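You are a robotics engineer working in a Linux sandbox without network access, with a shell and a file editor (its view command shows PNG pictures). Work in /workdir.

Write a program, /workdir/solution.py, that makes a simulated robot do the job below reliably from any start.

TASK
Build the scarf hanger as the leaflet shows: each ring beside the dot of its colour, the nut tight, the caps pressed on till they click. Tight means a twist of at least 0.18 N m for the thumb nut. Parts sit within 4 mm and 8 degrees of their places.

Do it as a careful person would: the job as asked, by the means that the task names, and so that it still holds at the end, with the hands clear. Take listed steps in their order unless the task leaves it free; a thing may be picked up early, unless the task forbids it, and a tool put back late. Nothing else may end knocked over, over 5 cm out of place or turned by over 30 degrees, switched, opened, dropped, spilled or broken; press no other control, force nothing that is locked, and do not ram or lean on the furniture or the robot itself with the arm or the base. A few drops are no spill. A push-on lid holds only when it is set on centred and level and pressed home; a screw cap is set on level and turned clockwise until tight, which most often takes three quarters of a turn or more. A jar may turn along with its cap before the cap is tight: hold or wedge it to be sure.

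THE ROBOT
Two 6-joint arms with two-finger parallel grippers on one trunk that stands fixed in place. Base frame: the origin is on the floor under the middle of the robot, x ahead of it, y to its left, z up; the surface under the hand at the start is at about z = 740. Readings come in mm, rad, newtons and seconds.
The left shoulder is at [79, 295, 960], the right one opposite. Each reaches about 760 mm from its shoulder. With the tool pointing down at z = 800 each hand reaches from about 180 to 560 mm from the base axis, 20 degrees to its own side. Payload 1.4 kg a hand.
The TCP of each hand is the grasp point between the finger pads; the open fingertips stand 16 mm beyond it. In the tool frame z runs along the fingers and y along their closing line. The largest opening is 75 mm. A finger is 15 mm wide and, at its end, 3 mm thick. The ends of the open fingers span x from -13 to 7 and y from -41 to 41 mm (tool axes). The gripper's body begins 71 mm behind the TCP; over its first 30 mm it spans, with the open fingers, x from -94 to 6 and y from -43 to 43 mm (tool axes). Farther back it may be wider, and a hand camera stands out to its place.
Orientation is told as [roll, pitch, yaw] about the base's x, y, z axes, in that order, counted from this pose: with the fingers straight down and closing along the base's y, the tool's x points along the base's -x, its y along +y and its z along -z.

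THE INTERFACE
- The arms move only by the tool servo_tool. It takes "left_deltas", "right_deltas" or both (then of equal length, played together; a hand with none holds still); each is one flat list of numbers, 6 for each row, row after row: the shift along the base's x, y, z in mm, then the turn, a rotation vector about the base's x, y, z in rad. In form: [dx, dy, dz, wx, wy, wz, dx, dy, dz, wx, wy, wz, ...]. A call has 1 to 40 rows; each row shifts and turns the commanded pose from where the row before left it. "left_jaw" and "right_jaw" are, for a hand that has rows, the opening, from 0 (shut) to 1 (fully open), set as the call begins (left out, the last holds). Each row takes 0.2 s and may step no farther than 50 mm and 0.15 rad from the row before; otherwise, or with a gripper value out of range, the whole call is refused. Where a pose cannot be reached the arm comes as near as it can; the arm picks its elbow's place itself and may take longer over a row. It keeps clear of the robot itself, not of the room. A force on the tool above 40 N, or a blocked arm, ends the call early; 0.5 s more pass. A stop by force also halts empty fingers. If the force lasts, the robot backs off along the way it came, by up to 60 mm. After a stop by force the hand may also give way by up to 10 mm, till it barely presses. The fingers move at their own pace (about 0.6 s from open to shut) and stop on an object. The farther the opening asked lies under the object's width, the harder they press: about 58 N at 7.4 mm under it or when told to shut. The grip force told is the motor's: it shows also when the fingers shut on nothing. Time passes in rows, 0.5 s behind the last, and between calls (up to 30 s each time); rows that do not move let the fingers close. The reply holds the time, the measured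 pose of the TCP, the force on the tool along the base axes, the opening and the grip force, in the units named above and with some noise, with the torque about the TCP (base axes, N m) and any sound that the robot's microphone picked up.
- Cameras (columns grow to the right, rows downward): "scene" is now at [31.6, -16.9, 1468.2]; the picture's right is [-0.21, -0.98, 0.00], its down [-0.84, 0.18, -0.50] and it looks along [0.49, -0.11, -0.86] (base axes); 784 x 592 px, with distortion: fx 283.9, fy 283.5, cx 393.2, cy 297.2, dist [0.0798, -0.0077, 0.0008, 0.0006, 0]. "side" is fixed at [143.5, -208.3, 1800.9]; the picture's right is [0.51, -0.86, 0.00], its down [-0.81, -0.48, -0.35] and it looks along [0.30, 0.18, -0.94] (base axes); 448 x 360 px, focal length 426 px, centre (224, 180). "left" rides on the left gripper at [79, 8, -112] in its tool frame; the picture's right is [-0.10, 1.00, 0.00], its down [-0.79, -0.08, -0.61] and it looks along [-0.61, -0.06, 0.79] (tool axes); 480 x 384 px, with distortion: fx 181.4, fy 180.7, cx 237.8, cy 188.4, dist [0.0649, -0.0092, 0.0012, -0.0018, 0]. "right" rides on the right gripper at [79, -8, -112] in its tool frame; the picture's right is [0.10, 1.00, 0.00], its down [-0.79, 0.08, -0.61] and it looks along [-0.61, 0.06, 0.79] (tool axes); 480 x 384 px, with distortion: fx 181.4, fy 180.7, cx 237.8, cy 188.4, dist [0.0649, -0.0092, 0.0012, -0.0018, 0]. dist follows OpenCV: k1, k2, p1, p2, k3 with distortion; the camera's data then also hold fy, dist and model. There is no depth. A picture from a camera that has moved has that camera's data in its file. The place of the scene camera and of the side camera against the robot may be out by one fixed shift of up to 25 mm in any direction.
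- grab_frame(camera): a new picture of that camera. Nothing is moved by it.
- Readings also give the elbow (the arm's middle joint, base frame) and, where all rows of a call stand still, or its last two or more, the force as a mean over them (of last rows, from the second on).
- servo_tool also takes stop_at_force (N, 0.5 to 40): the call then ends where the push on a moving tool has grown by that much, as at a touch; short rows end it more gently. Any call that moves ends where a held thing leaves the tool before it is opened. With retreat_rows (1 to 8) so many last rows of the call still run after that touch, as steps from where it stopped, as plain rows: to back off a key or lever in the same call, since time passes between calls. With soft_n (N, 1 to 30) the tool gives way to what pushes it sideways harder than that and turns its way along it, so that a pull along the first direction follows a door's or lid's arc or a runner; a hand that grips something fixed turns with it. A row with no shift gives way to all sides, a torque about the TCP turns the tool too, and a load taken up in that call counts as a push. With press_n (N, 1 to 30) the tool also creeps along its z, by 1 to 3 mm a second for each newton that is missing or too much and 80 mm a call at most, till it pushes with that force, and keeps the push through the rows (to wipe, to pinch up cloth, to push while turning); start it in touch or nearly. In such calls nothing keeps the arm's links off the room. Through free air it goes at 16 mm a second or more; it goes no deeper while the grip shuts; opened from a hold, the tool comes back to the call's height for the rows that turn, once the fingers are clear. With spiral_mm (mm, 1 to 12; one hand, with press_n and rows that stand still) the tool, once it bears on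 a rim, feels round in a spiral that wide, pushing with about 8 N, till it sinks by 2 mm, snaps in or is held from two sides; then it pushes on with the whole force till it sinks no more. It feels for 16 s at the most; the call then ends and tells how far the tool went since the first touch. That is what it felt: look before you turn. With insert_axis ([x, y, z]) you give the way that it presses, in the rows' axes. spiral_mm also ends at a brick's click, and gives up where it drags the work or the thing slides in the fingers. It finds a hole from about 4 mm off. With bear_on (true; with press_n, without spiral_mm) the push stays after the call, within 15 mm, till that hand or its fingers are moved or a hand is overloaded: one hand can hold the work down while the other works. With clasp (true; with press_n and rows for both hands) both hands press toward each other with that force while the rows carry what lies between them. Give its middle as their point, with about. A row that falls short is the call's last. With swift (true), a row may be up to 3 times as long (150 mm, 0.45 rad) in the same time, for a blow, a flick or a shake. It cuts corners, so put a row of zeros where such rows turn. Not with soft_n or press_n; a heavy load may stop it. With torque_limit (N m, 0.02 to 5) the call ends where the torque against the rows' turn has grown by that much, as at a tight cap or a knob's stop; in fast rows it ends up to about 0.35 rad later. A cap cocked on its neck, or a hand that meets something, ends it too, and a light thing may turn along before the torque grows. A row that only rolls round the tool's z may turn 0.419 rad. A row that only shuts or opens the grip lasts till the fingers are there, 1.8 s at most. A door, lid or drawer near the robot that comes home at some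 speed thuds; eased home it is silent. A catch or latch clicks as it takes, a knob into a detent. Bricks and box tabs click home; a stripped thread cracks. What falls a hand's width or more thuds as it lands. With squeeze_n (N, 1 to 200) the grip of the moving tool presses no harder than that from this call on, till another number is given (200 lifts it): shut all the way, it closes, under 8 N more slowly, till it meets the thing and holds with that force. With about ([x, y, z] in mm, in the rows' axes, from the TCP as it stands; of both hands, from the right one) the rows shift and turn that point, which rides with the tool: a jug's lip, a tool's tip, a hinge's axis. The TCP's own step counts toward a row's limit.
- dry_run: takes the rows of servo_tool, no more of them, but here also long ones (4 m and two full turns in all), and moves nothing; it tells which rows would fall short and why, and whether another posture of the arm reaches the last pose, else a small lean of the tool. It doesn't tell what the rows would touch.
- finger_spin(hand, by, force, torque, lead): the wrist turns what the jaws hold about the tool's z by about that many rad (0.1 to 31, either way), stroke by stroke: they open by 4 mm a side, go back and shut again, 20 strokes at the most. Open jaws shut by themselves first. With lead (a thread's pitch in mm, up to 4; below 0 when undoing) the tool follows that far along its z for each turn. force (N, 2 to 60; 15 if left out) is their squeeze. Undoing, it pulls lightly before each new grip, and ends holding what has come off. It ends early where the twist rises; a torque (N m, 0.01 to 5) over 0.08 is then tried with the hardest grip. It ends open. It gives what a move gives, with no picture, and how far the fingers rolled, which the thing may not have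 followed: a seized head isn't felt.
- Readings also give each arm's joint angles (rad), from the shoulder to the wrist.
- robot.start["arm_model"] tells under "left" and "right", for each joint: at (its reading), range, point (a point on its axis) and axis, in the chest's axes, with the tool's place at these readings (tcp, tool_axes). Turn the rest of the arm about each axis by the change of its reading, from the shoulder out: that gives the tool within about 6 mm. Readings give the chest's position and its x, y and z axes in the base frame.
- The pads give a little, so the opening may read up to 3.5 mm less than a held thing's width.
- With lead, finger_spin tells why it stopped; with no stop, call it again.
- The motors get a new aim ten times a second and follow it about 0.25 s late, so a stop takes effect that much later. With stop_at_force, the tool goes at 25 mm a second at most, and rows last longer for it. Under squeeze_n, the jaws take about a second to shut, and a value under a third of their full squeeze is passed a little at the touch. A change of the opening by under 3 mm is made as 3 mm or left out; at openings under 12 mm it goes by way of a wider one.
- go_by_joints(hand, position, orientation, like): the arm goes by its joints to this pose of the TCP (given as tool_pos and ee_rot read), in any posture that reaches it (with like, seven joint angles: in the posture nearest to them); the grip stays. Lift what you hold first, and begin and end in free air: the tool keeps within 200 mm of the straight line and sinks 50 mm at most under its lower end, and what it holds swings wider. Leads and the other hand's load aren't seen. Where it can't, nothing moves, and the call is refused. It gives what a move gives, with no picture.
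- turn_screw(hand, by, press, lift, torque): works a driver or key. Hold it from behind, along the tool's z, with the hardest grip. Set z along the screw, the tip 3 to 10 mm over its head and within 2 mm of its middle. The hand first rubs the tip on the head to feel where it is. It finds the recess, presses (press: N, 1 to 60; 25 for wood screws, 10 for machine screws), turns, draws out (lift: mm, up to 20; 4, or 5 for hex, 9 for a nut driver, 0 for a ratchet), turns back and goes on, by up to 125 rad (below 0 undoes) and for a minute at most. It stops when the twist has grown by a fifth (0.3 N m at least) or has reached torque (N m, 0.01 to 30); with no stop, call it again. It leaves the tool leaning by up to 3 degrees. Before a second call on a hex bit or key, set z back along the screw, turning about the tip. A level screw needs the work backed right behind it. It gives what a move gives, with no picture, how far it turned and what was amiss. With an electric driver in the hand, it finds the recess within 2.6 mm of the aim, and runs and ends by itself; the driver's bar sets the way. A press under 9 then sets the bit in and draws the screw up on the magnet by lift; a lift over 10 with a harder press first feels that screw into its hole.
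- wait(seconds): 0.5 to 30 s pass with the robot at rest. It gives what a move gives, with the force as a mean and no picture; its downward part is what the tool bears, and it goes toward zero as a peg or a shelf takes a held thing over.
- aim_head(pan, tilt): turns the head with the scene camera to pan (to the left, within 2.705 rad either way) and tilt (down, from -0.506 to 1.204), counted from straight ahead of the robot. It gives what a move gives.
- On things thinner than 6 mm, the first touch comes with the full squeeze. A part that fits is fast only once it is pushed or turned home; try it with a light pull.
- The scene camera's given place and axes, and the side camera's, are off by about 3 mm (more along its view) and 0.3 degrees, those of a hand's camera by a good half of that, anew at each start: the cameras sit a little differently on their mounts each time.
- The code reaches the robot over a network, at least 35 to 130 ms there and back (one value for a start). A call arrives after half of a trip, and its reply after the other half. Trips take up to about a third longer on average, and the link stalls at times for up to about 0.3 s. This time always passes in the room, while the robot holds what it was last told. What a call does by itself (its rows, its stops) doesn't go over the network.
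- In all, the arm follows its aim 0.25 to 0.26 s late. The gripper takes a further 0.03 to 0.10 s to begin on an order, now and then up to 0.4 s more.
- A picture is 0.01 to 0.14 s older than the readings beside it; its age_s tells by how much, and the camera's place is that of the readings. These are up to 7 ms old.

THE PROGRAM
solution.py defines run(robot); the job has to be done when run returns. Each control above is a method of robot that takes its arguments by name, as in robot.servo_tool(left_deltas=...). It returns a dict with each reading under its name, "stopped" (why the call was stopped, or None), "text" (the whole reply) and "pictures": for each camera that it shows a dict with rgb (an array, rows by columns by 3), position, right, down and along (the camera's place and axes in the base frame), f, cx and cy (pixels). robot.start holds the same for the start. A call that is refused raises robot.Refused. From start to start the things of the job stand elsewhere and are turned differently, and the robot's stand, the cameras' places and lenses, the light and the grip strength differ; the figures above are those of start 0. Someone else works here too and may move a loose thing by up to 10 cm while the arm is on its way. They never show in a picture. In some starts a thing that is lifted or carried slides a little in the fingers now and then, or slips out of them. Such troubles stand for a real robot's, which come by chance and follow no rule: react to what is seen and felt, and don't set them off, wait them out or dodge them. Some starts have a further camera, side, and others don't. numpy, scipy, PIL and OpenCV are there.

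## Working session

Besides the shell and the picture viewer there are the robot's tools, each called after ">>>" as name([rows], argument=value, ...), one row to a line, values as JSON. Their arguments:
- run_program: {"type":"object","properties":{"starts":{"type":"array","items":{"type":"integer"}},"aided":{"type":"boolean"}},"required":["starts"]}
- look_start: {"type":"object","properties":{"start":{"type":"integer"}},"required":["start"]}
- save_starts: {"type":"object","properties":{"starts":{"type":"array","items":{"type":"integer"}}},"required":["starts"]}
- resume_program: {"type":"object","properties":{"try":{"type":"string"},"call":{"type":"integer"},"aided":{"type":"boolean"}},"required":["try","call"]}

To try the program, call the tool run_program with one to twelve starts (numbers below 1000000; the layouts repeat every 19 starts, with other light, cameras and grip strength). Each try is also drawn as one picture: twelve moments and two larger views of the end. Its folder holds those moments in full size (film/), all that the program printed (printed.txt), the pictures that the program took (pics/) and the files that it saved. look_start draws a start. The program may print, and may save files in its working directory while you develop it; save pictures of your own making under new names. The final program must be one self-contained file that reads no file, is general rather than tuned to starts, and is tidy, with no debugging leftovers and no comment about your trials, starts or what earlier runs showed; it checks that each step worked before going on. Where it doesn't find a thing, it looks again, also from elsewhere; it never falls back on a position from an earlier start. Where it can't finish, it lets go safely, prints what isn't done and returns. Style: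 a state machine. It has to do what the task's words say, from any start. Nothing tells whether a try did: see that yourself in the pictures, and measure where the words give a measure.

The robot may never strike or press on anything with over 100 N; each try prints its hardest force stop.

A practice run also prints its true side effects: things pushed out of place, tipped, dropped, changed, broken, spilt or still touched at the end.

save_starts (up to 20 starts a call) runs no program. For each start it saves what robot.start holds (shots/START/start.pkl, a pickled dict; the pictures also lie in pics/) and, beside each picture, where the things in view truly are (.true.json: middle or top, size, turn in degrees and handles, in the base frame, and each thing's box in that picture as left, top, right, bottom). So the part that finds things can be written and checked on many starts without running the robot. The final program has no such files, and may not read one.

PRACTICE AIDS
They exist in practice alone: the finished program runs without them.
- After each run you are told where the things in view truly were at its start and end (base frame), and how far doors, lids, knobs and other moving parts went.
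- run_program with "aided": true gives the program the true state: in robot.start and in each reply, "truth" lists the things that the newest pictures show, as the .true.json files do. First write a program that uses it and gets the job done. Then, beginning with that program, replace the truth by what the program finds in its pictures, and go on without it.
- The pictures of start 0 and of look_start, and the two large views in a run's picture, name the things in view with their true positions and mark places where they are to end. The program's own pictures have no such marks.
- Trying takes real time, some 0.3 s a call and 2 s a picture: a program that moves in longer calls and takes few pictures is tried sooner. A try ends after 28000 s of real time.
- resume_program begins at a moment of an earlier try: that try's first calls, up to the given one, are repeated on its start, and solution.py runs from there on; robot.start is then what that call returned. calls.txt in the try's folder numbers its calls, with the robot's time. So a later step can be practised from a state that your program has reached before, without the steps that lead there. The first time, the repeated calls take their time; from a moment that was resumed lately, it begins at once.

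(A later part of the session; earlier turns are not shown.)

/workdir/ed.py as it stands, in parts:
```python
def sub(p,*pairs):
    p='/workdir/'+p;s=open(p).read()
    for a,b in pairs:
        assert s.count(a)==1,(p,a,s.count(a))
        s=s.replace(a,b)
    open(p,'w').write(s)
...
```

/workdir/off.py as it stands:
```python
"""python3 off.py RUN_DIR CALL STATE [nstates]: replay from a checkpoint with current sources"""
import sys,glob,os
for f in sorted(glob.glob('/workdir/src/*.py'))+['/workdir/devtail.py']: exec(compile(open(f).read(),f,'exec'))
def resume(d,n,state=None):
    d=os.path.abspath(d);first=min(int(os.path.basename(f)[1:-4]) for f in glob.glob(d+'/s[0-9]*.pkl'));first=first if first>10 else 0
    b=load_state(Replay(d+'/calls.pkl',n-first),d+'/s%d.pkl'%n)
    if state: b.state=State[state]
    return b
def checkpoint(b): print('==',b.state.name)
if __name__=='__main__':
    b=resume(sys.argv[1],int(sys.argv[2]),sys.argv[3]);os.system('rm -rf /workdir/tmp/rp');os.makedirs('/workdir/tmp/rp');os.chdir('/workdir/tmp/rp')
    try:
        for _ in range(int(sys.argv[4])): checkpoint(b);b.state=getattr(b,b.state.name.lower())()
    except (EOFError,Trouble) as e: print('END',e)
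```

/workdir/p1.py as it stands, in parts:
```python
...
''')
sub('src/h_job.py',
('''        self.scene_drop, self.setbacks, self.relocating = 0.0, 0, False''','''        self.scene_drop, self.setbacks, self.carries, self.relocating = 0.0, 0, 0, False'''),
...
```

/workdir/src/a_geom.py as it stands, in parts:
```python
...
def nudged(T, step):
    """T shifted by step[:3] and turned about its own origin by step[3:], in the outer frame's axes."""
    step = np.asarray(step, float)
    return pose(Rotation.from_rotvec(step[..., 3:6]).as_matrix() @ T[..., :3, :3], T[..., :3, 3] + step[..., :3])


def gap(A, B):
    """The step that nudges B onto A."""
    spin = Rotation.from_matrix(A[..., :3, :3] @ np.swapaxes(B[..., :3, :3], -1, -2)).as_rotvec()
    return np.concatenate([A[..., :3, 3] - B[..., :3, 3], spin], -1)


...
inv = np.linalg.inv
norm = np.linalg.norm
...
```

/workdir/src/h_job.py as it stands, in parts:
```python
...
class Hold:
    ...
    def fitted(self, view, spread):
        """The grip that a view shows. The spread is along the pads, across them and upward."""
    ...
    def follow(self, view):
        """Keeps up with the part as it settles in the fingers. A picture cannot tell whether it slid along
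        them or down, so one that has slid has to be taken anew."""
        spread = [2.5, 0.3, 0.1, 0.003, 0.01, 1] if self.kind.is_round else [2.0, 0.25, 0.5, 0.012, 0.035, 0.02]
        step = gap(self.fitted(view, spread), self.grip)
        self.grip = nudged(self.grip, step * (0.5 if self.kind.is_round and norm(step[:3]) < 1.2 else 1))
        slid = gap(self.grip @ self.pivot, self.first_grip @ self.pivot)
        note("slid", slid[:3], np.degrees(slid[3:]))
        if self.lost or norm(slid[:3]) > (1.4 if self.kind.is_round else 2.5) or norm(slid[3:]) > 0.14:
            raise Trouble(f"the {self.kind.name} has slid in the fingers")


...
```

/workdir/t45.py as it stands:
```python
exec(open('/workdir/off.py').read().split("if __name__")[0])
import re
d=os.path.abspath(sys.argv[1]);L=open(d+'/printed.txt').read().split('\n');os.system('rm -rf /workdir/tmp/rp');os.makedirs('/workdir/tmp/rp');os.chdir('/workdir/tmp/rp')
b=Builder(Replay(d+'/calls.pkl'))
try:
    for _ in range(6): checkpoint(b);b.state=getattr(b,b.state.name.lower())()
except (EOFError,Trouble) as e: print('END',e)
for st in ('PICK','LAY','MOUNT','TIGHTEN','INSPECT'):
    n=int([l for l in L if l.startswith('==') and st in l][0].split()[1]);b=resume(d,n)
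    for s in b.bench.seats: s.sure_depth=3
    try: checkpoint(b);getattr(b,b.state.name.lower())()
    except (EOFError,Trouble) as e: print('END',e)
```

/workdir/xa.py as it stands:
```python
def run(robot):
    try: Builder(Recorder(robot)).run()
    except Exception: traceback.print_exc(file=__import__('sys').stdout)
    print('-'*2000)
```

```bash
cd /workdir && python3 - <<'E'
from ed import *
sub('src/h_job.py',('''        spread = [2.5, 0.3, 0.1, 0.003, 0.01, 1] if self.kind.is_round else [2.0, 0.25, 0.5, 0.012, 0.035, 0.02]
        step = gap(self.fitted(view, spread), self.grip)
        self.grip = nudged(self.grip, step * (0.5 if self.kind.is_round and norm(step[:3]) < 1.2 else 1))
        slid = gap(self.grip @ self.pivot, self.first_grip @ self.pivot)
''','''        first = self.first_grip @ self.pivot
        if self.kind.is_round:
            step = gap(self.fitted(view, [2.5, 0.3, 0.1, 0.003, 0.01, 1]), self.grip)
            self.grip = nudged(self.grip, step * (0.5 if norm(step[:3]) < 1.2 else 1))
        else:
            self.grip = nudged(first, 0.5 * gap(self.grip @ self.pivot, first)) @ inv(self.pivot)
            self.grip = self.fitted(view, [2.0, 0.25, 0.5, 0.012, 0.035, 0.02])
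        slid = gap(self.grip @ self.pivot, first)
'''))
E
python3 build.py xa.py && cat devtail.py sm.sh && cat src/a_geom.py src/b_view.py
```

```text
# ======== DEV
import pickle, time, base64, zlib, traceback
np.set_printoptions(precision=2, suppress=True, linewidth=190)
_N=[0];QUIET={'  touch','cand','  lag','bar','  stage','ringcheck'}
def checkpoint(b):
    if b.bench: save_state(b)
    print('==',getattr(b.robot,'n',0)+getattr(b.robot,'base',0),b.state.name,'%.0fs'%b.arms[0].reply['time'],'real %.0f'%(time.time()-_T0))
_T0=time.time()
def overlay(view, fits, tag, k=2):
    im=cv2.resize(np.clip(view.rgb[...,::-1]*110,0,255).astype(np.uint8),None,fx=k,fy=k,interpolation=cv2.INTER_CUBIC)
    im[cv2.resize(view.hidden,None,fx=k,fy=k,interpolation=cv2.INTER_NEAREST)>0,0]+=20
    for f in fits:
        P,_=silhouette(f._outline,f.pose,view.pose[:3,3])
        for u,a,s in zip(view.project(P),f.agree,f.seen):
            if s: cv2.circle(im,tuple(np.round((u+.5)*k-.5).astype(int).tolist()),0,(0,255,0) if a else (0,0,255),-1)
    _N[0]+=1;cv2.imwrite('o%03d_%s.jpg'%(_N[0],tag.replace(' ','_')),im,[1,92,cv2.IMWRITE_JPEG_SAMPLING_FACTOR,cv2.IMWRITE_JPEG_SAMPLING_FACTOR_444])
_fi=Fit.__init__
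def _fi2(self,view,outline,*a,**k):
    self._outline=outline;_fi(self,view,outline,*a,**k)
Fit.__init__=_fi2
def fs(f): return 'n%d/%.2f p%s r%s sw%.2f'%(f.count,f.share,f.pose[:3,3],np.degrees(Rotation.from_matrix(f.pose[:3,:3]).as_euler('xyz')),f.swell)
def note(tag,*a):
    fits=[x for x in a if isinstance(x,Fit)];views=[x for x in a if isinstance(x,View)]
    if tag not in QUIET: print(tag,*[fs(x) if isinstance(x,Fit) else ('%.2f'%x if isinstance(x,float) else x) for x in a if not isinstance(x,View)])
    if views and tag!='cand': overlay(views[0],fits,tag)

KINDS={k.name:k for k in [HOOK,DISC,NUT,CAP,BAR,*RINGS.values()]}
class _P(pickle.Pickler):
    def persistent_id(s,o):
        if isinstance(o,Kind): return o.name
        if isinstance(o,State): return '@s'+o.name
        if o is s.robot: return '@robot'
        if isinstance(o,type) and o.__module__==__name__: return '@c'+o.__name__
        if isinstance(o,type(note)) and o.__module__==__name__: return '@c'+o.__name__
    def reducer_override(s,o):
        if type(o).__module__==__name__ and not isinstance(o,type): return _new,(type(o),),o.__dict__
        return NotImplemented
def _new(c): return object.__new__(c)
class _U(pickle.Unpickler):
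    def persistent_load(s,i): return s.robot if i=='@robot' else State[i[2:]] if i[:2]=='@s' else globals()[i[2:]] if i[:2]=='@c' else KINDS[i]
def save_state(b,name=None):
    n=getattr(b.robot,'n',0)+getattr(b.robot,'base',0)
    with open(name or 's%d.pkl'%n,'wb') as f:
        p=_P(f);p.robot=b.robot;fx=b.bench.fixed;b.bench.fixed=None;p.dump((n,{k:v for k,v in b.__dict__.items() if not callable(v)}));b.bench.fixed=fx

def load_state(robot,name):
    u=_U(open(name,'rb'));u.robot=robot;n,d=u.load();robot.base=n;b=_new(Builder);b.__dict__.update(d)
    b.bench.fixed={m:b.bench.furniture(16+m) for m in (-8,0,8,34)};return b
def tr(a,name):
    return [(t['centre'],t.get('yaw')) for t in a.reply.get('truth',[]) if t['name']==name]
LIMIT=[1800,4200]
class Recorder:
    def __init__(s,robot):
        s.robot=robot;s.start=robot.start;s.Refused=robot.Refused;s.base=0;s.t0=time.time();s.f=open('calls.pkl','wb');pickle.dump(dict(robot.start),s.f);s.n=0
    def __getattr__(s,name):
        def call(**k):
            if s.n>LIMIT[0] or time.time()-s.t0>LIMIT[1]: print('WATCHDOG');raise SystemExit
            r=getattr(s.robot,name)(**k);s.n+=1;pickle.dump((name,k,dict(r)),s.f);s.f.flush()
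            for l in r['text'].split('\n'):
                if not l.startswith(('time','left_','right_','left j','right j','chest','head pan','taken','truth')): print('  TEXT',s.n+s.base,l[:160])
            return r
        return call
class Replay:
    class Refused(Exception): pass
    def __init__(s,path,skip=0):
        s.f=open(path,'rb');s.start=pickle.load(s.f);s.n=0;s.base=0
        for _ in range(skip): pickle.load(s.f)
    def __getattr__(s,name):
        def call(**k):
            n,kk,r=pickle.load(s.f);s.n+=1
            if n!=name: raise EOFError('diverged at %d %s %s'%(s.n,n,name))
            return r
        return call
#!/bin/bash
# summary of a run
for d in runs/$1_start*; do echo "#### $d $(grep '^==' $d/printed.txt | tail -1)"; grep -nE "^Trying|TEXT|Traceback|WATCHDOG|^Not done|is built|Error" $d/printed.txt | grep -vE "heard: snap|torque grew" | sed 's/approached as far as the arm can: //' | cut -c1-${3:-150} | awk '{k=$0; gsub(/[0-9]+/,"",k); c[k]++; if (c[k]<=2) print}' | head -${2:-10}; done
"""Builds the five-ring scarf hanger. Lengths are in mm, angles in rad, poses are 4 x 4 matrices."""
import contextlib
import copy
import enum
import functools
import itertools
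import re

import cv2
import numpy as np
from scipy.ndimage import map_coordinates
from scipy.optimize import least_squares, linear_sum_assignment
from scipy.spatial.transform import Rotation

TABLE = 740.0
HANDS = ("left", "right")
UP = np.array([0.0, 0.0, 1.0])
TOOL_DOWN = np.diag([-1.0, 1.0, -1.0])


class Trouble(Exception):
    """A step went wrong in a way that another attempt may mend."""


# ---------------------------------------------------------------- geometry

def turn(axis, angle):
    """Rotation matrices about axis 0, 1 or 2."""
    angle = np.asarray(angle, float)
    i, j = (axis + 1) % 3, (axis + 2) % 3
    R = np.zeros(angle.shape + (3, 3))
    R[..., axis, axis] = 1
    R[..., i, i] = R[..., j, j] = np.cos(angle)
    R[..., j, i] = np.sin(angle)
    R[..., i, j] = -np.sin(angle)
    return R


def pose(R, p):
    p = np.asarray(p, float)
    T = np.zeros(np.broadcast_shapes(R.shape[:-2], p.shape[:-1]) + (4, 4))
    T[..., :3, :3], T[..., :3, 3], T[..., 3, 3] = R, p, 1
    return T


def flat(x, y, yaw=0.0, z=TABLE):
    """The pose of a thing that lies level."""
    return pose(turn(2, yaw), np.stack(np.broadcast_arrays(x, y, z), -1))


def yaw_of(T):
    return np.arctan2(T[..., 1, 0], T[..., 0, 0])


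def levelled(T, z=TABLE):
    return flat(T[0, 3], T[1, 3], yaw_of(T), z)


def grounded(T, eye, z=TABLE):
    """The level pose at height z that looks from eye most like T."""
    sight = T[:3, 3] - eye
    return flat(*(eye + sight * (z - eye[2]) / sight[2])[:2], yaw_of(T), z)


def raised(T, height):
    T = T.copy()
    T[..., 2, 3] += height
    return T


def carry(T, points):
    """Points of T's frame in the outer frame."""
    return np.asarray(points, float) @ np.swapaxes(T[..., :3, :3], -1, -2) + T[..., None, :3, 3]


def nudged(T, step):
    """T shifted by step[:3] and turned about its own origin by step[3:], in the outer frame's axes."""
    step = np.asarray(step, float)
    return pose(Rotation.from_rotvec(step[..., 3:6]).as_matrix() @ T[..., :3, :3], T[..., :3, 3] + step[..., :3])


def gap(A, B):
    """The step that nudges B onto A."""
    spin = Rotation.from_matrix(A[..., :3, :3] @ np.swapaxes(B[..., :3, :3], -1, -2)).as_rotvec()
    return np.concatenate([A[..., :3, 3] - B[..., :3, 3], spin], -1)


def wrapped(angle):
    return (angle + np.pi) % (2 * np.pi) - np.pi


inv = np.linalg.inv
norm = np.linalg.norm


# ---------------------------------------------------------------- kinematics

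ARM_BASE = {"left": np.array([60.0, 300.0, 960.0]), "right": np.array([60.0, -300.0, 960.0])}
LINKS = np.array([[20, 0, 0], [0, 0, 264], [245, 0, 60], [0, 0, -74], [0, 0, 0], [-44, 0, -166.3]])
JOINT_AXES = (2, 1, 1, 1, 0, 2)
STRAIGHT_ELBOW = -np.arctan2(LINKS[2, 0], LINKS[2, 2])
JOINT_LOW = np.array([-2.0, -1.0, -1.5, -3.0, -1.4, -1.95])
JOINT_HIGH = np.array([2.0, 1.9, 1.38, -0.12, 1.4, 1.95])


def forward(hand, joints):
    """The tool's pose and the ends of the links, for any array of joint angles."""
    R, p, ends = np.eye(3), ARM_BASE[hand], []
    for i, axis in enumerate(JOINT_AXES):
        R = R @ turn(axis, joints[..., i])
        p = p + R @ LINKS[i]
        ends.append(p)
    return pose(R @ TOOL_DOWN, p), np.stack(ends, -2)


def inverse(hand, T):
    """Joint angles for any array of tool poses; beyond its reach the elbow comes out straight."""
    wrist = T[..., :3, 3] + T[..., :3, :3] @ LINKS[5] - ARM_BASE[hand]
    swing = np.arctan2(wrist[..., 1], wrist[..., 0])
    M = turn(2, -swing) @ T[..., :3, :3] @ TOOL_DOWN
    pitch = np.arctan2(M[..., 0, 2], M[..., 2, 2])
    out = np.hypot(wrist[..., 0], wrist[..., 1]) - LINKS[0, 0] - LINKS[3, 2] * np.sin(pitch)
    up = wrist[..., 2] - LINKS[3, 2] * np.cos(pitch)
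    upper, fore, span = norm(LINKS[1]), norm(LINKS[2]), np.hypot(out, up)
    shoulder = np.arctan2(out, up) - np.arccos(np.clip((upper**2 + span**2 - fore**2) / (2 * upper * span), -1, 1))
    elbow = np.arccos(np.clip((span**2 - upper**2 - fore**2) / (2 * upper * fore), -1, 1))
    elbow = elbow + STRAIGHT_ELBOW
    return np.stack([swing, shoulder, elbow, pitch - shoulder - elbow,
                     np.arcsin(np.clip(-M[..., 1, 2], -1, 1)), np.arctan2(M[..., 1, 0], M[..., 1, 1])], -1)


def joint_room(joints):
    """How far the joints are from their nearest limit, or the arm from the end of its reach."""
    reach = 0.8 * np.maximum(joints[..., 2] - STRAIGHT_ELBOW, 0) ** 2 - 0.05
    return np.minimum(np.minimum(joints - JOINT_LOW, JOINT_HIGH - joints).min(-1), reach)


def body_room(hand, points):
    """How far each set of a hand's points keeps from the robot's deck and from the foot of its arm."""
    deck = np.max([points[..., 0] - 178, np.abs(points[..., 1]) - 498, points[..., 2] - 883], 0)
    return np.minimum(deck, norm(points[..., :2] - ARM_BASE[hand][:2], axis=-1) - 78).min(-1)


# A stance is (x, y, height, yaw, pitch): where the fingertips are, how high above the table they end,
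# and how the hand is turned about the vertical and leans about its closing line, which stays level.
TIP = np.array([0.5, 0.0, 13.0])


def tool_at(stance):
    x, y, height, yaw, pitch = np.moveaxis(np.asarray(stance, float), -1, 0)
    R = turn(2, yaw) @ turn(1, -pitch) @ TOOL_DOWN
    z = TABLE + height + 3.0 * np.cos(pitch) + 4.5 * np.abs(np.sin(pitch))
    return pose(R, np.stack([x, y, z], -1) - R @ TIP)


def stance_of(tool):
    yaw = np.arctan2(-tool[0, 1], tool[1, 1])
    lean = turn(2, -yaw) @ tool[:3, 2]
    stance = np.r_[carry(tool, [TIP])[0, :2], 0, yaw, np.arctan2(lean[0], -lean[2])]
    stance[2] = tool[2, 3] - tool_at(stance)[2, 3]
    return stance


def at_height(stance, height):
    stance = np.array(stance, float)
    stance[..., 2] = height
    return stance


# The hand's shape in the tool's frame; a finger's y counts from its pad.
FINGER = np.array([[-3, 0, 15.5], [4, 0, 15.5], [-3, 3, 15.5], [4, 3, 15.5], [-10, 0, 7], [6, 0, 7], [-10, 4.5, 7],
                   [6, 4.5, 7], [-24, 7, -9], [6, 7, -9], [-42, 18, -30], [8, 18, -30], [-60, 0, -50],
                   [9, 27, -56], [-90, 27, -66]])
BODY = np.array([(x, y * half, z) for z, half, xs in ((-70, 45, (-95, -44, 9)), (-100, 38, (-92, -44, 4)),
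                                                      (-130, 34, (-78, -44, -10)), (-160, 36, (-80, -44, -8)))
                 for x in xs for y in (-1, 0, 1)])
CAMERA_BOX = np.array([(x, y, z) for x, z in ((60, -110), (97, -97), (112, -117), (80, -145)) for y in (-26, 0, 26)])
PALM = np.vstack([BODY, CAMERA_BOX])
FINGER_EDGE = np.array([[-25.6, 37.72, -8.92], [-19.6, 37.41, -1.92], [-13.6, 37.3, 5.08], [-8.6, 37.37, 11.08],
                        [-3.6, 37.81, 17.08], [4.46, 38.8, 18.12], [5.4, 40.91, 14.26], [5.4, 41.97, 8.07],
                        [5.4, 43.07, 1.89], [5.4, 44.15, -4.3]])
FINGER_EDGE_NORMALS = np.array([[0, -1, 0]] * 5 + [[0.8, 0, 0.6]] + [[0, 0.9, 0.4]] * 4)
MIRROR = np.array([1, -1, 1])
WIDE_OPEN = 75.0


# The far end of the forearm, the wrist, and its motor that sticks out, from the middle of the wrist.
WRIST = np.array([(92, y, z) for y, z in ((-30, 0), (30, 0), (-20, -24), (20, -24), (0, 30))]
                 + [(x, y, z) for x, z in ((45, -30), (0, 0), (30, 74)) for y in (-40, 0, 40)])


def fingers(width):
    finger = FINGER + (0, width / 2, 0)
    return np.array([finger, finger * MIRROR])


# ---------------------------------------------------------------- pictures

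class View:
    """A picture with its lens and the best known pose of its camera."""

    def __init__(self, picture):
        self.rgb = np.asarray(picture["rgb"], np.float32)
        u, _, v = np.linalg.svd(np.array([picture["right"], picture["down"], picture["along"]], float).T)
        self.pose = pose(u @ v, picture["position"])
        self.focal = np.array([picture["f"], picture.get("fy", picture["f"])])
        self.centre = np.array([picture["cx"], picture["cy"]])
        self.dist = np.array(picture.get("dist", np.zeros(5)), float)
        self.hidden = np.zeros(self.rgb.shape[:2], np.uint8)

    def within(self, frame):
        """The same view in another frame."""
        view = copy.copy(self)
        view.pose = inv(frame) @ self.pose
        return view

    def project(self, points):
        c = (np.asarray(points, float) - self.pose[:3, 3]) @ self.pose[:3, :3]
        depth = np.maximum(c[..., 2], np.maximum(0.45 * np.hypot(c[..., 0], c[..., 1]), 1e-6))
        x, y = c[..., 0] / depth, c[..., 1] / depth
        k1, k2, p1, p2 = self.dist[:4]
        r = x * x + y * y
        g = 1 + k1 * r + k2 * r * r
        bent = [x * g + 2 * p1 * x * y + p2 * (r + 2 * x * x), y * g + p1 * (r + 2 * y * y) + 2 * p2 * x * y]
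        return np.stack(bent, -1) * self.focal + self.centre

    def shows(self, pixels, border=3):
        """Which pixels lie in the picture and are not hidden."""
        rows, cols = self.hidden.shape
        u, v = np.round(pixels[..., 0]).astype(int), np.round(pixels[..., 1]).astype(int)
        inside = (u >= border) & (u < cols - border) & (v >= border) & (v < rows - border)
        return inside & (self.hidden[v.clip(0, rows - 1), u.clip(0, cols - 1)] == 0)

    def hide(self, points, margin=2):
        """Marks what lies behind the convex hull of these points."""
        sight = points - self.pose[:3, 3]
        points = points[sight @ self.pose[:3, 2] > 0.2 * norm(sight, axis=1)]
        if len(points):
            hull = cv2.convexHull(np.round(self.project(points)).astype(np.int32))
            cv2.fillConvexPoly(self.hidden, hull, 1)
            cv2.polylines(self.hidden, [hull], True, 1, 2 * margin + 1)

    def balance(self, table_points):
        """Scales the colours so that the bare table at these points comes out as (1, 1, 1), and gives
        overexposed wood its hue back."""
        pixels = self.project(table_points)
        pixels = pixels[self.shows(pixels)]
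        colours = 1 + (self.colours(pixels) if len(pixels) > 30 else self.rgb[self.hidden == 0][::17])
        usual = np.median(colours, 0)
        for _ in range(3):
            apart = np.abs(np.log(colours / usual)).max(1)
            usual = np.median(colours[apart <= max(0.25, np.quantile(apart, 0.2))], 0)
        raw, self.rgb = self.rgb, self.rgb / usual.astype(np.float32)
        r, g, b = np.moveaxis(self.rgb, -1, 0)
        np.maximum(g, b / np.exp(WOOD[1]), out=g, where=(raw[..., 1] > 248) & (raw[..., 2] < 230))
        np.maximum(r, g * np.exp(WOOD[0]), out=r, where=(raw[..., 0] > 248) & (b < 0.92 * g))

    def colours(self, pixels):
        at = [pixels[..., 1], pixels[..., 0]]
        return np.stack([map_coordinates(self.rgb[..., k], at, order=1, mode="nearest") for k in range(3)], -1)


# An outline has one row for each sample of an edge: its place (x, y), its outward normal (2), the
# wall that stands on it (foot z, top z, rounding at the foot, rounding at the top) and the tint (3)
# that grows from the outside to the inside, or ANY_TINT where any change of colour will do.
ANY_TINT = np.zeros(3)


def contrast(change, tints):
    """How much a change of colour, from the outside to the inside, looks like an edge."""
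    return np.where(np.any(tints, -1), (change * tints).sum(-1), 0.6 * norm(change, axis=-1))


def line(a, b, count, wall, tint=ANY_TINT):
    """Samples along a straight edge that has the thing on its left."""
    a, b = np.array(a, float), np.array(b, float)
    along = (b - a) / norm(b - a)
    places = a + (b - a) * ((np.arange(count) + 0.5) / count)[:, None]
    return np.c_[places, np.tile(np.r_[along[1], -along[0], wall, tint], (count, 1))]


def arc(centre, radius, count, wall, tint=ANY_TINT, span=(0, 360), hollow=False):
    """Samples along a round edge; a hollow one has the thing on its outside."""
    angles = np.radians(span[0] + (span[1] - span[0]) * (np.arange(count) + 0.5) / count)
    out = np.c_[np.cos(angles), np.sin(angles)]
    return np.c_[centre + radius * out, -out if hollow else out, np.tile(np.r_[wall, tint], (count, 1))]


def mark(z):
    """The wall of a flat mark or of a sharp rim."""
    return z, z, 0, 0


def silhouette(outline, T, eye):
    """The points of an outline that bound the thing as seen from eye, and their outward normals."""
    local_eye = carry(inv(T), [eye])[0]
    out = np.c_[outline[:, 2:4], np.zeros(len(outline))]
    foot, top, foot_round, top_round = outline[:, 4:8].T
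    points = np.c_[outline[:, :2], top]
    normals = np.cross(np.cross(UP, out), local_eye - points)
    normals /= norm(normals, axis=1, keepdims=True)
    far = normals[:, 2] > 0
    points[:, 2] = np.where(far, top - top_round, foot + foot_round)
    points += np.where(far, top_round, foot_round)[:, None] * (normals - out)
    return carry(T, points), normals @ T[:3, :3].T


def find_edges(view, points, normals, tints, reach):
    """Seeks each edge within reach pixels across its expected place. Gives which were in view, how far
    off each was found, how strong it was, and the pixels that it shifts for each mm of the point."""
    pixels = view.project(points)
    slopes = np.stack([view.project(points + 0.1 * axis) - pixels for axis in np.eye(3)], -1) / 0.1
    along = np.einsum("nij,nj->ni", slopes, np.cross(normals, points - view.pose[:3, 3]))
    along /= norm(along, axis=1, keepdims=True) + 1e-9
    across = along[:, ::-1] * [1, -1]
    across *= np.sign(np.einsum("ni,nij,nj->n", across, slopes, normals))[:, None]
    half = 2 if reach < 4 else 4
    steps = 0.5 * np.arange(-int(2 * reach) - half - 1, int(2 * reach) + half + 2)
    grid = pixels[:, None, None] + across[:, None, None] * steps[:, None, None]
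    grid = grid + along[:, None, None] * np.array([[-0.9], [0], [0.9]])
    profile = cv2.GaussianBlur(view.colours(grid).mean(2), (5, 1), 1.0, borderType=cv2.BORDER_REPLICATE)
    drop, steps = contrast(profile[:, :-2 * half] - profile[:, 2 * half:], tints[:, None]), steps[half:-half]
    best = np.argmax(drop[:, 1:-1] * np.exp(-0.5 * (steps[1:-1] / reach) ** 2), 1) + 1
    before, peak, after = (drop[np.arange(len(best)), best + k] for k in (-1, 0, 1))
    offsets = steps[best] + 0.25 * np.clip((before - after) / np.minimum(before - 2 * peak + after, -1e-9), -2, 2)
    strength = np.where((peak >= before) & (peak >= after), peak, 0)
    return view.shows(pixels), offsets, strength, np.einsum("ni,nij->nj", across, slopes)


class Fit:
    """An outline fitted to the edges in a picture, from an expected pose with the given spread.

    The seventh unknown is the swelling of the outline by blur, in pixels."""
    EDGE_NOISE, SWELL, FAINT = 0.35, 0.25, 0.03

    def __init__(self, view, outline, expected, spread, reaches=(6, 4, 2.5, 1.5, 1.5), begin=None):
        self.pose, self.swell = expected if begin is None else begin, 0.0
        prior = np.diag(np.r_[spread, self.SWELL] ** -2.0)
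        for reach in reaches:
            points, normals = silhouette(outline, self.pose, view.pose[:3, 3])
            self.seen, offsets, strength, slopes = find_edges(view, points, normals, outline[:, 8:], reach)
            found = self.seen & (strength > self.FAINT)
            J = np.c_[slopes, np.cross(points - self.pose[:3, 3], slopes), np.ones(len(points))]
            pull = prior @ np.r_[gap(expected, self.pose), 0]
            noise, step = max(self.EDGE_NOISE, reach / 5), np.r_[np.zeros(6), self.swell]
            for scale in (3, 1.5, 1, 1, 1):
                weights = found / ((scale * noise) ** 2 + (offsets - J @ step) ** 2)
                self.information = (J.T * weights) @ J
                step = np.linalg.solve(self.information + prior, J.T @ (weights * offsets) + pull)
            self.pose, self.swell = nudged(self.pose, step), step[6]
        self.misses = offsets - J @ step
        self.agree = found & (np.abs(self.misses) < 0.8)
        self.count = int(self.agree.sum())
        self.share = self.count / max(self.seen.sum(), 1)
        self.score = np.minimum(strength[self.agree] / 0.2, 1).sum() - np.sum((gap(self.pose, expected) / spread) ** 2) / 2


def best_fit(view, outline, expected, spread, tries=6):
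    """The best of the fits that begin at the likeliest of many poses, as edges lead only from near by."""
    eye = view.pose[:3, 3]
    points, normals = silhouette(outline, expected, eye)
    across = 1.7 * normals * norm(points - eye, axis=1, keepdims=True) / view.focal[0]
    steps = 1.3 * np.random.default_rng(0).normal(size=(200000 // len(outline), 6))
    moves = nudged(expected, steps * spread) @ inv(expected)
    smooth, sides = cv2.GaussianBlur(view.rgb, (0, 0), 0.7), []
    for side in (-1, 1):
        pixels = view.project(carry(moves, points + side * across))
        u, v = np.moveaxis(np.round(pixels).astype(int) * view.shows(pixels)[..., None], -1, 0)
        sides.append(np.where(u[..., None] > 0, smooth[v, u], np.nan))
    scores = np.nansum(np.clip(contrast(sides[0] - sides[1], outline[:, 8:]) / 0.2, -0.3, 1), 1) - (steps ** 2).sum(1) / 2
    begins = [expected, *(moves[np.argsort(-scores)[:3 * tries:3]] @ expected)]
    return max((Fit(view, outline, expected, spread, (3, 2, 1.5, 1.5), begin) for begin in begins),
               key=lambda fit: fit.score)
```

```bash
cd /workdir && cp -r src bak/src_031 && python3 t45.py 2>&1 | tail -5
```

```text
Traceback (most recent call last):
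  File "/workdir/t45.py", line 3, in <module>
    d=os.path.abspath(sys.argv[1]);L=open(d+'/printed.txt').read().split('\n');os.system('rm -rf /workdir/tmp/rp');os.makedirs('/workdir/tmp/rp');os.chdir('/workdir/tmp/rp')
                      ~~~~~~~~^^^
IndexError: list index out of range
```

```bash
cd /workdir && cat t45.py; ls runs | grep 030; timeout 500 python3 t45.py runs/030_start61 2>&1 | tail -5
```

```text
exec(open('/workdir/off.py').read().split("if __name__")[0])
import re
d=os.path.abspath(sys.argv[1]);L=open(d+'/printed.txt').read().split('\n');os.system('rm -rf /workdir/tmp/rp');os.makedirs('/workdir/tmp/rp');os.chdir('/workdir/tmp/rp')
b=Builder(Replay(d+'/calls.pkl'))
try:
    for _ in range(6): checkpoint(b);b.state=getattr(b,b.state.name.lower())()
except (EOFError,Trouble) as e: print('END',e)
for st in ('PICK','LAY','MOUNT','TIGHTEN','INSPECT'):
    n=int([l for l in L if l.startswith('==') and st in l][0].split()[1]);b=resume(d,n)
    for s in b.bench.seats: s.sure_depth=3
    try: checkpoint(b);getattr(b,b.state.name.lower())()
    except (EOFError,Trouble) as e: print('END',e)
030_start57
030_start58
030_start59
030_start60
030_start61
030_start63
030_start65
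030_start68
030_start69
030_start71
030_start72
030_start75
                       ~~~~~~~~~~~~~~~~~~~~~~~~~~~~~~~^^
  File "/workdir/src/h_job.py", line 361, in lay
    self.carries += 1
    ^^^^^^^^^^^^
AttributeError: 'Builder' object has no attribute 'carries'
```

>>> run_program(starts=[76,77,78,79,80,81,82,83,84,85,86,87])

```text
start 76: the program ran to its end; ended at 1617 s after 889 calls; force stops 0; side effects: none; picture: runs/031_start76/film.png
truly, at the start (base frame, mm): hanger bar middle [427.0, -64.0, 755.0], turned -92.0 degrees; hanger ring middle [535.0, -438.0, 746.0], turned -108.0 degrees; hanger ring middle [620.0, -326.0, 746.0], turned -138.0 degrees; hanger ring middle [355.0, -356.0, 746.0], turned 175.0 degrees; hanger ring middle [386.0, -475.0, 746.0], turned -160.0 degrees; hanger ring middle [503.0, -322.0, 746.0], turned -73.0 degrees; hanger hook middle [526.0, 339.0, 746.0], turned -13.0 degrees; clamp disc middle [627.0, 311.0, 744.0], turned 93.0 degrees; thumb nut middle [647.0, 221.0, 746.0], turned -97.0 degrees; ring cap middle [432.0, 214.0, 747.0], turned -59.0 degrees; ring cap middle [372.0, 210.0, 747.0], turned 65.0 degrees; ring cap middle [358.0, 253.0, 747.0], turned -59.0 degrees; ring cap middle [406.0, 255.0, 747.0], turned 57.0 degrees; ring cap middle [371.0, 328.0, 747.0], turned -154.0 degrees; lip balm middle [290.0, -675.0, 772.0], turned -90.0 degrees; rolled undercap middle [210.0, -675.0, 775.0], turned -90.0 degrees
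truly, at the end (base frame, mm): hanger bar middle [410.0, -92.0, 756.0], turned -90.0 degrees; hanger ring middle [354.0, 64.0, 746.0], turned -91.0 degrees; hanger ring middle [353.0, -15.0, 746.0], turned -90.0 degrees; hanger ring middle [353.0, -92.0, 746.0], turned -91.0 degrees; hanger ring middle [353.0, -171.0, 746.0], turned -90.0 degrees; hanger ring middle [353.0, -249.0, 746.0], turned -90.0 degrees; hanger hook middle [470.0, -93.0, 746.0], turned -91.0 degrees; clamp disc middle [428.0, -93.0, 756.0], turned 62.0 degrees; thumb nut middle [428.0, -92.0, 766.0], turned -127.0 degrees; ring cap middle [385.0, -14.0, 758.0], turned -53.0 degrees; ring cap middle [385.0, -92.0, 758.0], turned 71.0 degrees; ring cap middle [384.0, -248.0, 758.0], turned -53.0 degrees; ring cap middle [384.0, -170.0, 758.0], turned 64.0 degrees; ring cap middle [385.0, 64.0, 758.0], turned -147.0 degrees; red tape gun middle [224.0, 534.0, 769.0], turned 10.0 degrees; rolled undercap middle [210.0, -675.0, 775.0], turned -90.0 degrees
truly, parts that move: brown carton right wall turns from 90 (shut) to 0 (open) degrees: 2 at the start, 2 to 2 on the way, 2 at the end
1.89] r[ 0.68  0.79 42.1 ] sw0.03 [0.02 0.01 0.  ] 15.40
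slid [ 0.13 -0.03 -0.01] [ 0.    0.63 -0.  ]
sight [-0.24 -0.25  1.96] [ 0.55  0.79 -0.  ]
SUNK 0 6.14 [-0.24 -0.25] 2.42 [0. 0.]
DEPTH 6.14 [-0.24 -0.25] 2.42
  press 13.05 3.70 6.40
  press 12.85 6.47 11.20
  TEXT 884 heard: snap
  press 11.71 9.56 15.10
== 887 SURVEY 1611s real 1489
survey n131/0.96 p[412.71 -99.43 738.37] r[  0.12   0.07 -90.17] sw-0.04 []
== 889 PLAN 1617s real 1492
== 889 FINISH 1617s real 1492
The hanger is built.
--------------------------------------------------------------------------------------------------------------------------------------------------------------------------------------------------------------------------------------------------------------------------------------------------------------------------------------------------------------------------------------------------------------------------------------------------------------------------------------------------------------------------------------------------------------------------------------------------------------------------------------------------------------------------------------------------------------------------------------------------------------------------------------------------------------------------------------------------------------------------------------------------------------------------------------------------------------------------------------------------------------------------------------------------------------------------------------------------------------------------------------------------------------------------------------------------------------------------------------------------------------------------------------------------------------------------------------------------------------------------------------------------------------------------------------------------------------------------------------------------------------------------------------------------------------------------------------------------------------------------------------------------------------------------------------------------------------------------------------------------------------------------------------------------------------------------------------------------------------------------------------------------------------------------------------------------------------------------------------------------------------------------------------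------------------------------------------

start 77: the program ran to its end; ended at 1407 s after 781 calls; force stops 0; side effects: none; picture: runs/031_start77/film.png
truly, at the start (base frame, mm): hanger bar middle [433.0, 63.0, 755.0], turned -92.0 degrees; hanger ring middle [450.0, -353.0, 746.0], turned 53.0 degrees; hanger ring middle [554.0, -280.0, 746.0], turned 15.0 degrees; hanger ring middle [296.0, -163.0, 746.0], turned 124.0 degrees; hanger ring middle [341.0, -327.0, 746.0], turned -93.0 degrees; hanger ring middle [407.0, -196.0, 746.0], turned -89.0 degrees; hanger hook middle [403.0, 412.0, 746.0], turned 76.0 degrees; clamp disc middle [517.0, 316.0, 744.0], turned 90.0 degrees; thumb nut middle [469.0, 318.0, 746.0], turned 89.0 degrees; ring cap middle [341.0, 257.0, 747.0], turned 46.0 degrees; ring cap middle [333.0, 330.0, 747.0], turned 10.0 degrees; ring cap middle [306.0, 220.0, 747.0], turned 82.0 degrees; ring cap middle [405.0, 301.0, 747.0], turned -99.0 degrees; ring cap middle [289.0, 462.0, 747.0], turned 139.0 degrees; lip balm middle [240.0, -575.0, 772.0], turned -90.0 degrees; scarf slide middle [275.0, -650.0, 750.0], turned -90.0 degrees
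truly, at the end (base frame, mm): hanger bar middle [389.0, -9.0, 756.0], turned -95.0 degrees; hanger ring middle [347.0, 153.0, 746.0], turned -96.0 degrees; hanger ring middle [340.0, 75.0, 746.0], turned -96.0 degrees; hanger ring middle [333.0, -3.0, 746.0], turned -96.0 degrees; hanger ring middle [325.0, -80.0, 746.0], turned -97.0 degrees; hanger ring middle [318.0, -158.0, 746.0], turned -96.0 degrees; hanger hook middle [449.0, -14.0, 746.0], turned -95.0 degrees; clamp disc middle [406.0, -10.0, 756.0], turned 55.0 degrees; thumb nut middle [407.0, -10.0, 766.0], turned 66.0 degrees; ring cap middle [364.0, -6.0, 758.0], turned 48.0 degrees; ring cap middle [349.0, -162.0, 758.0], turned 9.0 degrees; ring cap middle [357.0, -84.0, 758.0], turned 84.0 degrees; ring cap middle [378.0, 149.0, 758.0], turned -97.0 degrees; ring cap middle [371.0, 71.0, 758.0], turned 140.0 degrees; lip balm middle [240.0, -575.0, 772.0], turned -90.0 degrees; rolled undercap middle [160.0, -575.0, 775.0], turned -90.0 degrees
[  -0.41   -0.24 -113.77] sw0.00 [ 0.12 -0.01  0.  ] 15.40
slid [ 0.19  0.05 -0.01] [ 0.   0.8 -0. ]
sight [-0.17 -0.19  1.71] [-0.32 -0.21 -0.  ]
SUNK 0 6.39 [-0.17 -0.19] 0.57 [0. 0.]
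DEPTH 6.39 [-0.17 -0.19] 0.57
  press 15.29 3.90 5.60
  press 14.88 8.12 10.20
  TEXT 776 heard: snap
  press 13.81 10.77 14.10
== 779 SURVEY 1399s real 1373
survey n122/0.94 p[381.69  -8.16 738.23] r[  0.17  -0.15 -95.46] sw-0.05 []
== 781 PLAN 1407s real 1378
== 781 FINISH 1407s real 1378
The hanger is built.
--------------------------------------------------------------------------------------------------------------------------------------------------------------------------------------------------------------------------------------------------------------------------------------------------------------------------------------------------------------------------------------------------------------------------------------------------------------------------------------------------------------------------------------------------------------------------------------------------------------------------------------------------------------------------------------------------------------------------------------------------------------------------------------------------------------------------------------------------------------------------------------------------------------------------------------------------------------------------------------------------------------------------------------------------------------------------------------------------------------------------------------------------------------------------------------------------------------------------------------------------------------------------------------------------------------------------------------------------------------------------------------------------------------------------------------------------------------------------------------------------------------------------------------------------------------------------------------------------------------------------------------------------------------------------------------------------------------------------------------------------------------------------------------------------------------------------------------------------------------------------------------------------------------------------------------------------------------------------------------------------------------------------------------------------------------------------------

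start 78: the program ran to its end; ended at 1534 s after 805 calls; force stops 0; side effects: none; picture: runs/031_start78/film.png
truly, at the start (base frame, mm): hanger bar middle [352.0, 105.0, 755.0], turned 91.0 degrees; hanger ring middle [370.0, -418.0, 746.0], turned -94.0 degrees; hanger ring middle [564.0, -240.0, 746.0], turned 41.0 degrees; hanger ring middle [320.0, -160.0, 746.0], turned 75.0 degrees; hanger ring middle [333.0, -279.0, 746.0], turned -59.0 degrees; hanger ring middle [446.0, -250.0, 746.0], turned -80.0 degrees; hanger hook middle [458.0, 406.0, 746.0], turned -39.0 degrees; clamp disc middle [593.0, 389.0, 744.0], turned 30.0 degrees; thumb nut middle [457.0, 170.0, 746.0], turned 168.0 degrees; ring cap middle [278.0, 211.0, 747.0], turned 96.0 degrees; ring cap middle [456.0, 280.0, 747.0], turned 51.0 degrees; ring cap middle [312.0, 420.0, 747.0], turned 150.0 degrees; ring cap middle [310.0, 358.0, 747.0], turned -148.0 degrees; ring cap middle [361.0, 411.0, 747.0], turned -171.0 degrees; lip balm middle [240.0, -575.0, 772.0], turned -90.0 degrees; rolled undercap middle [160.0, -575.0, 775.0], turned -90.0 degrees
truly, at the end (base frame, mm): hanger bar middle [383.0, 70.0, 756.0], turned 83.0 degrees; hanger ring middle [420.0, -91.0, 746.0], turned 83.0 degrees; hanger ring middle [429.0, -14.0, 746.0], turned 84.0 degrees; hanger ring middle [439.0, 63.0, 746.0], turned 83.0 degrees; hanger ring middle [449.0, 141.0, 746.0], turned 83.0 degrees; hanger ring middle [459.0, 218.0, 746.0], turned 84.0 degrees; hanger hook middle [323.0, 77.0, 746.0], turned 83.0 degrees; clamp disc middle [366.0, 71.0, 756.0], turned -39.0 degrees; thumb nut middle [365.0, 72.0, 766.0], turned 136.0 degrees; ring cap middle [408.0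, 66.0, 758.0], turned 93.0 degrees; ring cap middle [388.0, -88.0, 758.0], turned 38.0 degrees; ring cap middle [428.0, 221.0, 758.0], turned 149.0 degrees; ring cap middle [398.0, -11.0, 758.0], turned -150.0 degrees; ring cap middle [418.0, 144.0, 758.0], turned -172.0 degrees; lip balm middle [240.0, -575.0, 772.0], turned -90.0 degrees; rolled undercap middle [160.0, -575.0, 775.0], turned -90.0 degrees
sw-0.13 [-0.33  0.03  0.  ] 15.70
slid [ 0.43  0.2  -0.01] [-0.01  1.1  -0.01]
sight [-0.04 -0.07  1.97] [ 0.73 -0.47  0.  ]
SUNK 0 6.13 [-0.04 -0.07] 0.93 [0. 0.]
DEPTH 6.13 [-0.04 -0.07] 0.93
  press 13.38 3.83 6.60
  press 12.88 6.08 11.20
  press 12.10 8.57 15.50
  TEXT 800 heard: snap
  press 10.74 10.79 19.20
== 803 SURVEY 1526s real 1412
survey n123/0.95 p[376.27  74.77 738.62] r[-0.14  0.05 82.84] sw-0.03 []
== 805 PLAN 1534s real 1416
== 805 FINISH 1534s real 1416
The hanger is built.
-------------------------------------------------------------------------------------------------------------------------------------------------------------------------------------------------------------------------------------------------------------------------------------------------------------------------------------------------------------------------------------------------------------------------------------------------------------------------------------------------------------------------------------------------------------------------------------------------------------------------------------------------------------------------------------------------------------------------------------------------------------------------------------------------------------------------------------------------------------------------------------------------------------------------------------------------------------------------------------------------------------------------------------------------------------------------------------------------------------------------------------------------------------------------------------------------------------------------------------------------------------------------------------------------------------------------------------------------------------------------------------------------------------------------------------------------------------------------------------------------------------------------------------------------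-------------------------------------------------------------------------------------------------------------------------------------------------------------------------------------------------------------------------------------------------------------------------------------------------------------------------------------------------------------------------------------------------------------------------------------------------------------------------------------------------------------------------------

start 79: the program ran to its end; ended at 1850 s after 1043 calls; force stops 0; side effects: none; picture: runs/031_start79/film.png
truly, at the start (base frame, mm): hanger bar middle [497.0, -48.0, 755.0], turned 113.0 degrees; hanger ring middle [586.0, -444.0, 746.0], turned -151.0 degrees; hanger ring middle [671.0, -344.0, 746.0], turned -98.0 degrees; hanger ring middle [443.0, -344.0, 746.0], turned 2.0 degrees; hanger ring middle [459.0, -489.0, 746.0], turned -123.0 degrees; hanger ring middle [563.0, -303.0, 746.0], turned -89.0 degrees; hanger hook middle [494.0, 357.0, 746.0], turned 6.0 degrees; clamp disc middle [636.0, 277.0, 744.0], turned 119.0 degrees; thumb nut middle [582.0, 246.0, 746.0], turned 92.0 degrees; ring cap middle [405.0, 237.0, 747.0], turned -98.0 degrees; ring cap middle [443.0, 178.0, 747.0], turned 104.0 degrees; ring cap middle [461.0, 252.0, 747.0], turned -88.0 degrees; ring cap middle [388.0, 299.0, 747.0], turned 87.0 degrees; ring cap middle [384.0, 364.0, 747.0], turned 90.0 degrees; rolled undercap middle [260.0, -675.0, 775.0], turned -90.0 degrees; lip balm middle [340.0, -675.0, 772.0], turned -90.0 degrees
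truly, at the end (base frame, mm): hanger bar middle [435.0, -54.0, 756.0], turned 89.0 degrees; hanger ring middle [489.0, -209.0, 746.0], turned 91.0 degrees; hanger ring middle [490.0, -131.0, 746.0], turned 90.0 degrees; hanger ring middle [491.0, -53.0, 746.0], turned 90.0 degrees; hanger ring middle [492.0, 25.0, 746.0], turned 91.0 degrees; hanger ring middle [492.0, 102.0, 746.0], turned 90.0 degrees; hanger hook middle [374.0, -53.0, 746.0], turned 89.0 degrees; clamp disc middle [417.0, -54.0, 756.0], turned 116.0 degrees; thumb nut middle [417.0, -54.0, 766.0], turned 27.0 degrees; ring cap middle [459.0, -132.0, 758.0], turned -92.0 degrees; ring cap middle [462.0, 102.0, 758.0], turned 110.0 degrees; ring cap middle [460.0, -54.0, 758.0], turned -84.0 degrees; ring cap middle [461.0, 24.0, 758.0], turned 93.0 degrees; ring cap middle [458.0, -210.0, 758.0], turned 98.0 degrees; red tape gun middle [274.0, 534.0, 769.0], turned 10.0 degrees; perfume roller middle [180.0, -675.0, 774.0], turned -90.0 degrees
truly, parts that move: brown carton right wall turns from 90 (shut) to 0 (open) degrees: 2 at the start, 2 to 2 on the way, 2 at the end
.01] [ 0.    1.06 -0.  ]
sight [ 0.25 -0.4   4.18] [ 0.87 -0.55  0.  ]
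SUNK 0 3.92 [ 0.25 -0.4 ] 1.04 [0. 0.]
DEPTH 3.92 [ 0.25 -0.4 ] 1.04
  press 14.20 2.29 5.80
  press 13.79 4.30 10.40
  press 13.40 6.05 15.00
  press 13.03 7.11 19.60
  press 12.44 9.03 24.00
  TEXT 1038 heard: snap
  press 11.38 10.17 27.90
== 1041 SURVEY 1841s real 1693
survey n120/0.98 p[439.29 -61.81 737.  ] r[-0.08 -0.15 89.39] sw-0.02 []
== 1043 PLAN 1849s real 1697
== 1043 FINISH 1849s real 1697
The hanger is built.
----------------------------------------------------------------------------------------------------------------------------------------------------------------------------------------------------------------------------------------------------------------------------------------------------------------------------------------------------------------------------------------------------------------------------------------------------------------------------------------------------------------------------------------------------------------------------------------------------------------------------------------------------------------------------------------------------------------------------------------------------------------------------------------------------------------------------------------------------------------------------------------------------------------------------------------------------------------------------------------------------------------------------------------------------------------------------------------------------------------------------------------------------------------------------------------------------------------------------------------------------------------------------------------------------------------------------------------------------------------------------------------------------------------------------------------------------------------------------------------------------------------------------------------------------------------------------------------------------------------------------------------------------------------------------------------------------------------------------------------------------------------------------------------------------------------------------------------------------------------------------------------------------------------------------------------------------------------------------------------------------------------------------------------------------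----------------------------

start 80: the program ran to its end; ended at 1475 s after 783 calls; force stops 0; side effects: none; picture: runs/031_start80/film.png
truly, at the start (base frame, mm): hanger bar middle [300.0, 2.0, 755.0], turned -90.0 degrees; hanger ring middle [409.0, -441.0, 746.0], turned -98.0 degrees; hanger ring middle [514.0, -327.0, 746.0], turned -66.0 degrees; hanger ring middle [307.0, -310.0, 746.0], turned 8.0 degrees; hanger ring middle [241.0, -430.0, 746.0], turned -9.0 degrees; hanger ring middle [401.0, -306.0, 746.0], turned 173.0 degrees; hanger hook middle [483.0, 387.0, 746.0], turned -67.0 degrees; clamp disc middle [485.0, 269.0, 744.0], turned -32.0 degrees; thumb nut middle [410.0, 89.0, 746.0], turned 44.0 degrees; ring cap middle [310.0, 300.0, 747.0], turned -158.0 degrees; ring cap middle [250.0, 280.0, 747.0], turned -122.0 degrees; ring cap middle [262.0, 357.0, 747.0], turned 88.0 degrees; ring cap middle [370.0, 230.0, 747.0], turned -27.0 degrees; ring cap middle [349.0, 353.0, 747.0], turned 45.0 degrees; leaflet middle [528.0, 2.0, 888.0], turned -90.0 degrees
truly, at the end (base frame, mm): hanger bar middle [343.0, 42.0, 756.0], turned -91.0 degrees; hanger ring middle [288.0, 200.0, 746.0], turned -91.0 degrees; hanger ring middle [287.0, 121.0, 746.0], turned -90.0 degrees; hanger ring middle [286.0, 43.0, 746.0], turned -90.0 degrees; hanger ring middle [286.0, -34.0, 746.0], turned -91.0 degrees; hanger ring middle [285.0, -112.0, 746.0], turned -92.0 degrees; hanger hook middle [403.0, 42.0, 746.0], turned -90.0 degrees; clamp disc middle [361.0, 42.0, 756.0], turned -19.0 degrees; thumb nut middle [360.0, 42.0, 766.0], turned 26.0 degrees; ring cap middle [316.0, -35.0, 758.0], turned -151.0 degrees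; ring cap middle [316.0, -113.0, 758.0], turned -163.0 degrees; ring cap middle [319.0, 199.0, 758.0], turned 93.0 degrees; ring cap middle [317.0, 43.0, 758.0], turned -22.0 degrees; ring cap middle [318.0, 121.0, 758.0], turned 49.0 degrees; lip balm middle [190.0, -625.0, 772.0], turned -90.0 degrees; red tape gun middle [124.0, 584.0, 769.0], turned 10.0 degrees
 15.60
slid [ 0.19  0.18 -0.01] [-0.    0.74 -0.  ]
sight [-0.7   0.29  2.62] [ 0.19 -0.51  0.  ]
SUNK 0 5.48 [-0.7   0.29] 0.73 [0. 0.]
DEPTH 5.48 [-0.7   0.29] 0.73
  press 15.04 3.21 8.30
  press 14.84 4.51 13.10
  press 14.53 5.52 17.80
  press 14.03 6.97 22.30
  TEXT 777 heard: snap
  press 12.94 8.71 26.20
== 780 SURVEY 1464s real 1360
survey n120/0.88 p[348.06  52.29 739.52] r[  0.08  -0.07 -90.76] sw-0.03 []
== 783 PLAN 1475s real 1366
== 783 FINISH 1475s real 1366
The hanger is built.
-------------------------------------------------------------------------------------------------------------------------------------------------------------------------------------------------------------------------------------------------------------------------------------------------------------------------------------------------------------------------------------------------------------------------------------------------------------------------------------------------------------------------------------------------------------------------------------------------------------------------------------------------------------------------------------------------------------------------------------------------------------------------------------------------------------------------------------------------------------------------------------------------------------------------------------------------------------------------------------------------------------------------------------------------------------------------------------------------------------------------------------------------------------------------------------------------------------------------------------------------------------------------------------------------------------------------------------------------------------------------------------------------------------------------------------------------------------------------------------------------------------------------------------------------------------------------------------------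-------------------------------------------------------------------------------------------------------------------------------------------------------------------------------------------------------------------------------------------------------------------------------------------------------------------------------------------------------------------------------------------------------------------------------------------------------------------------------------

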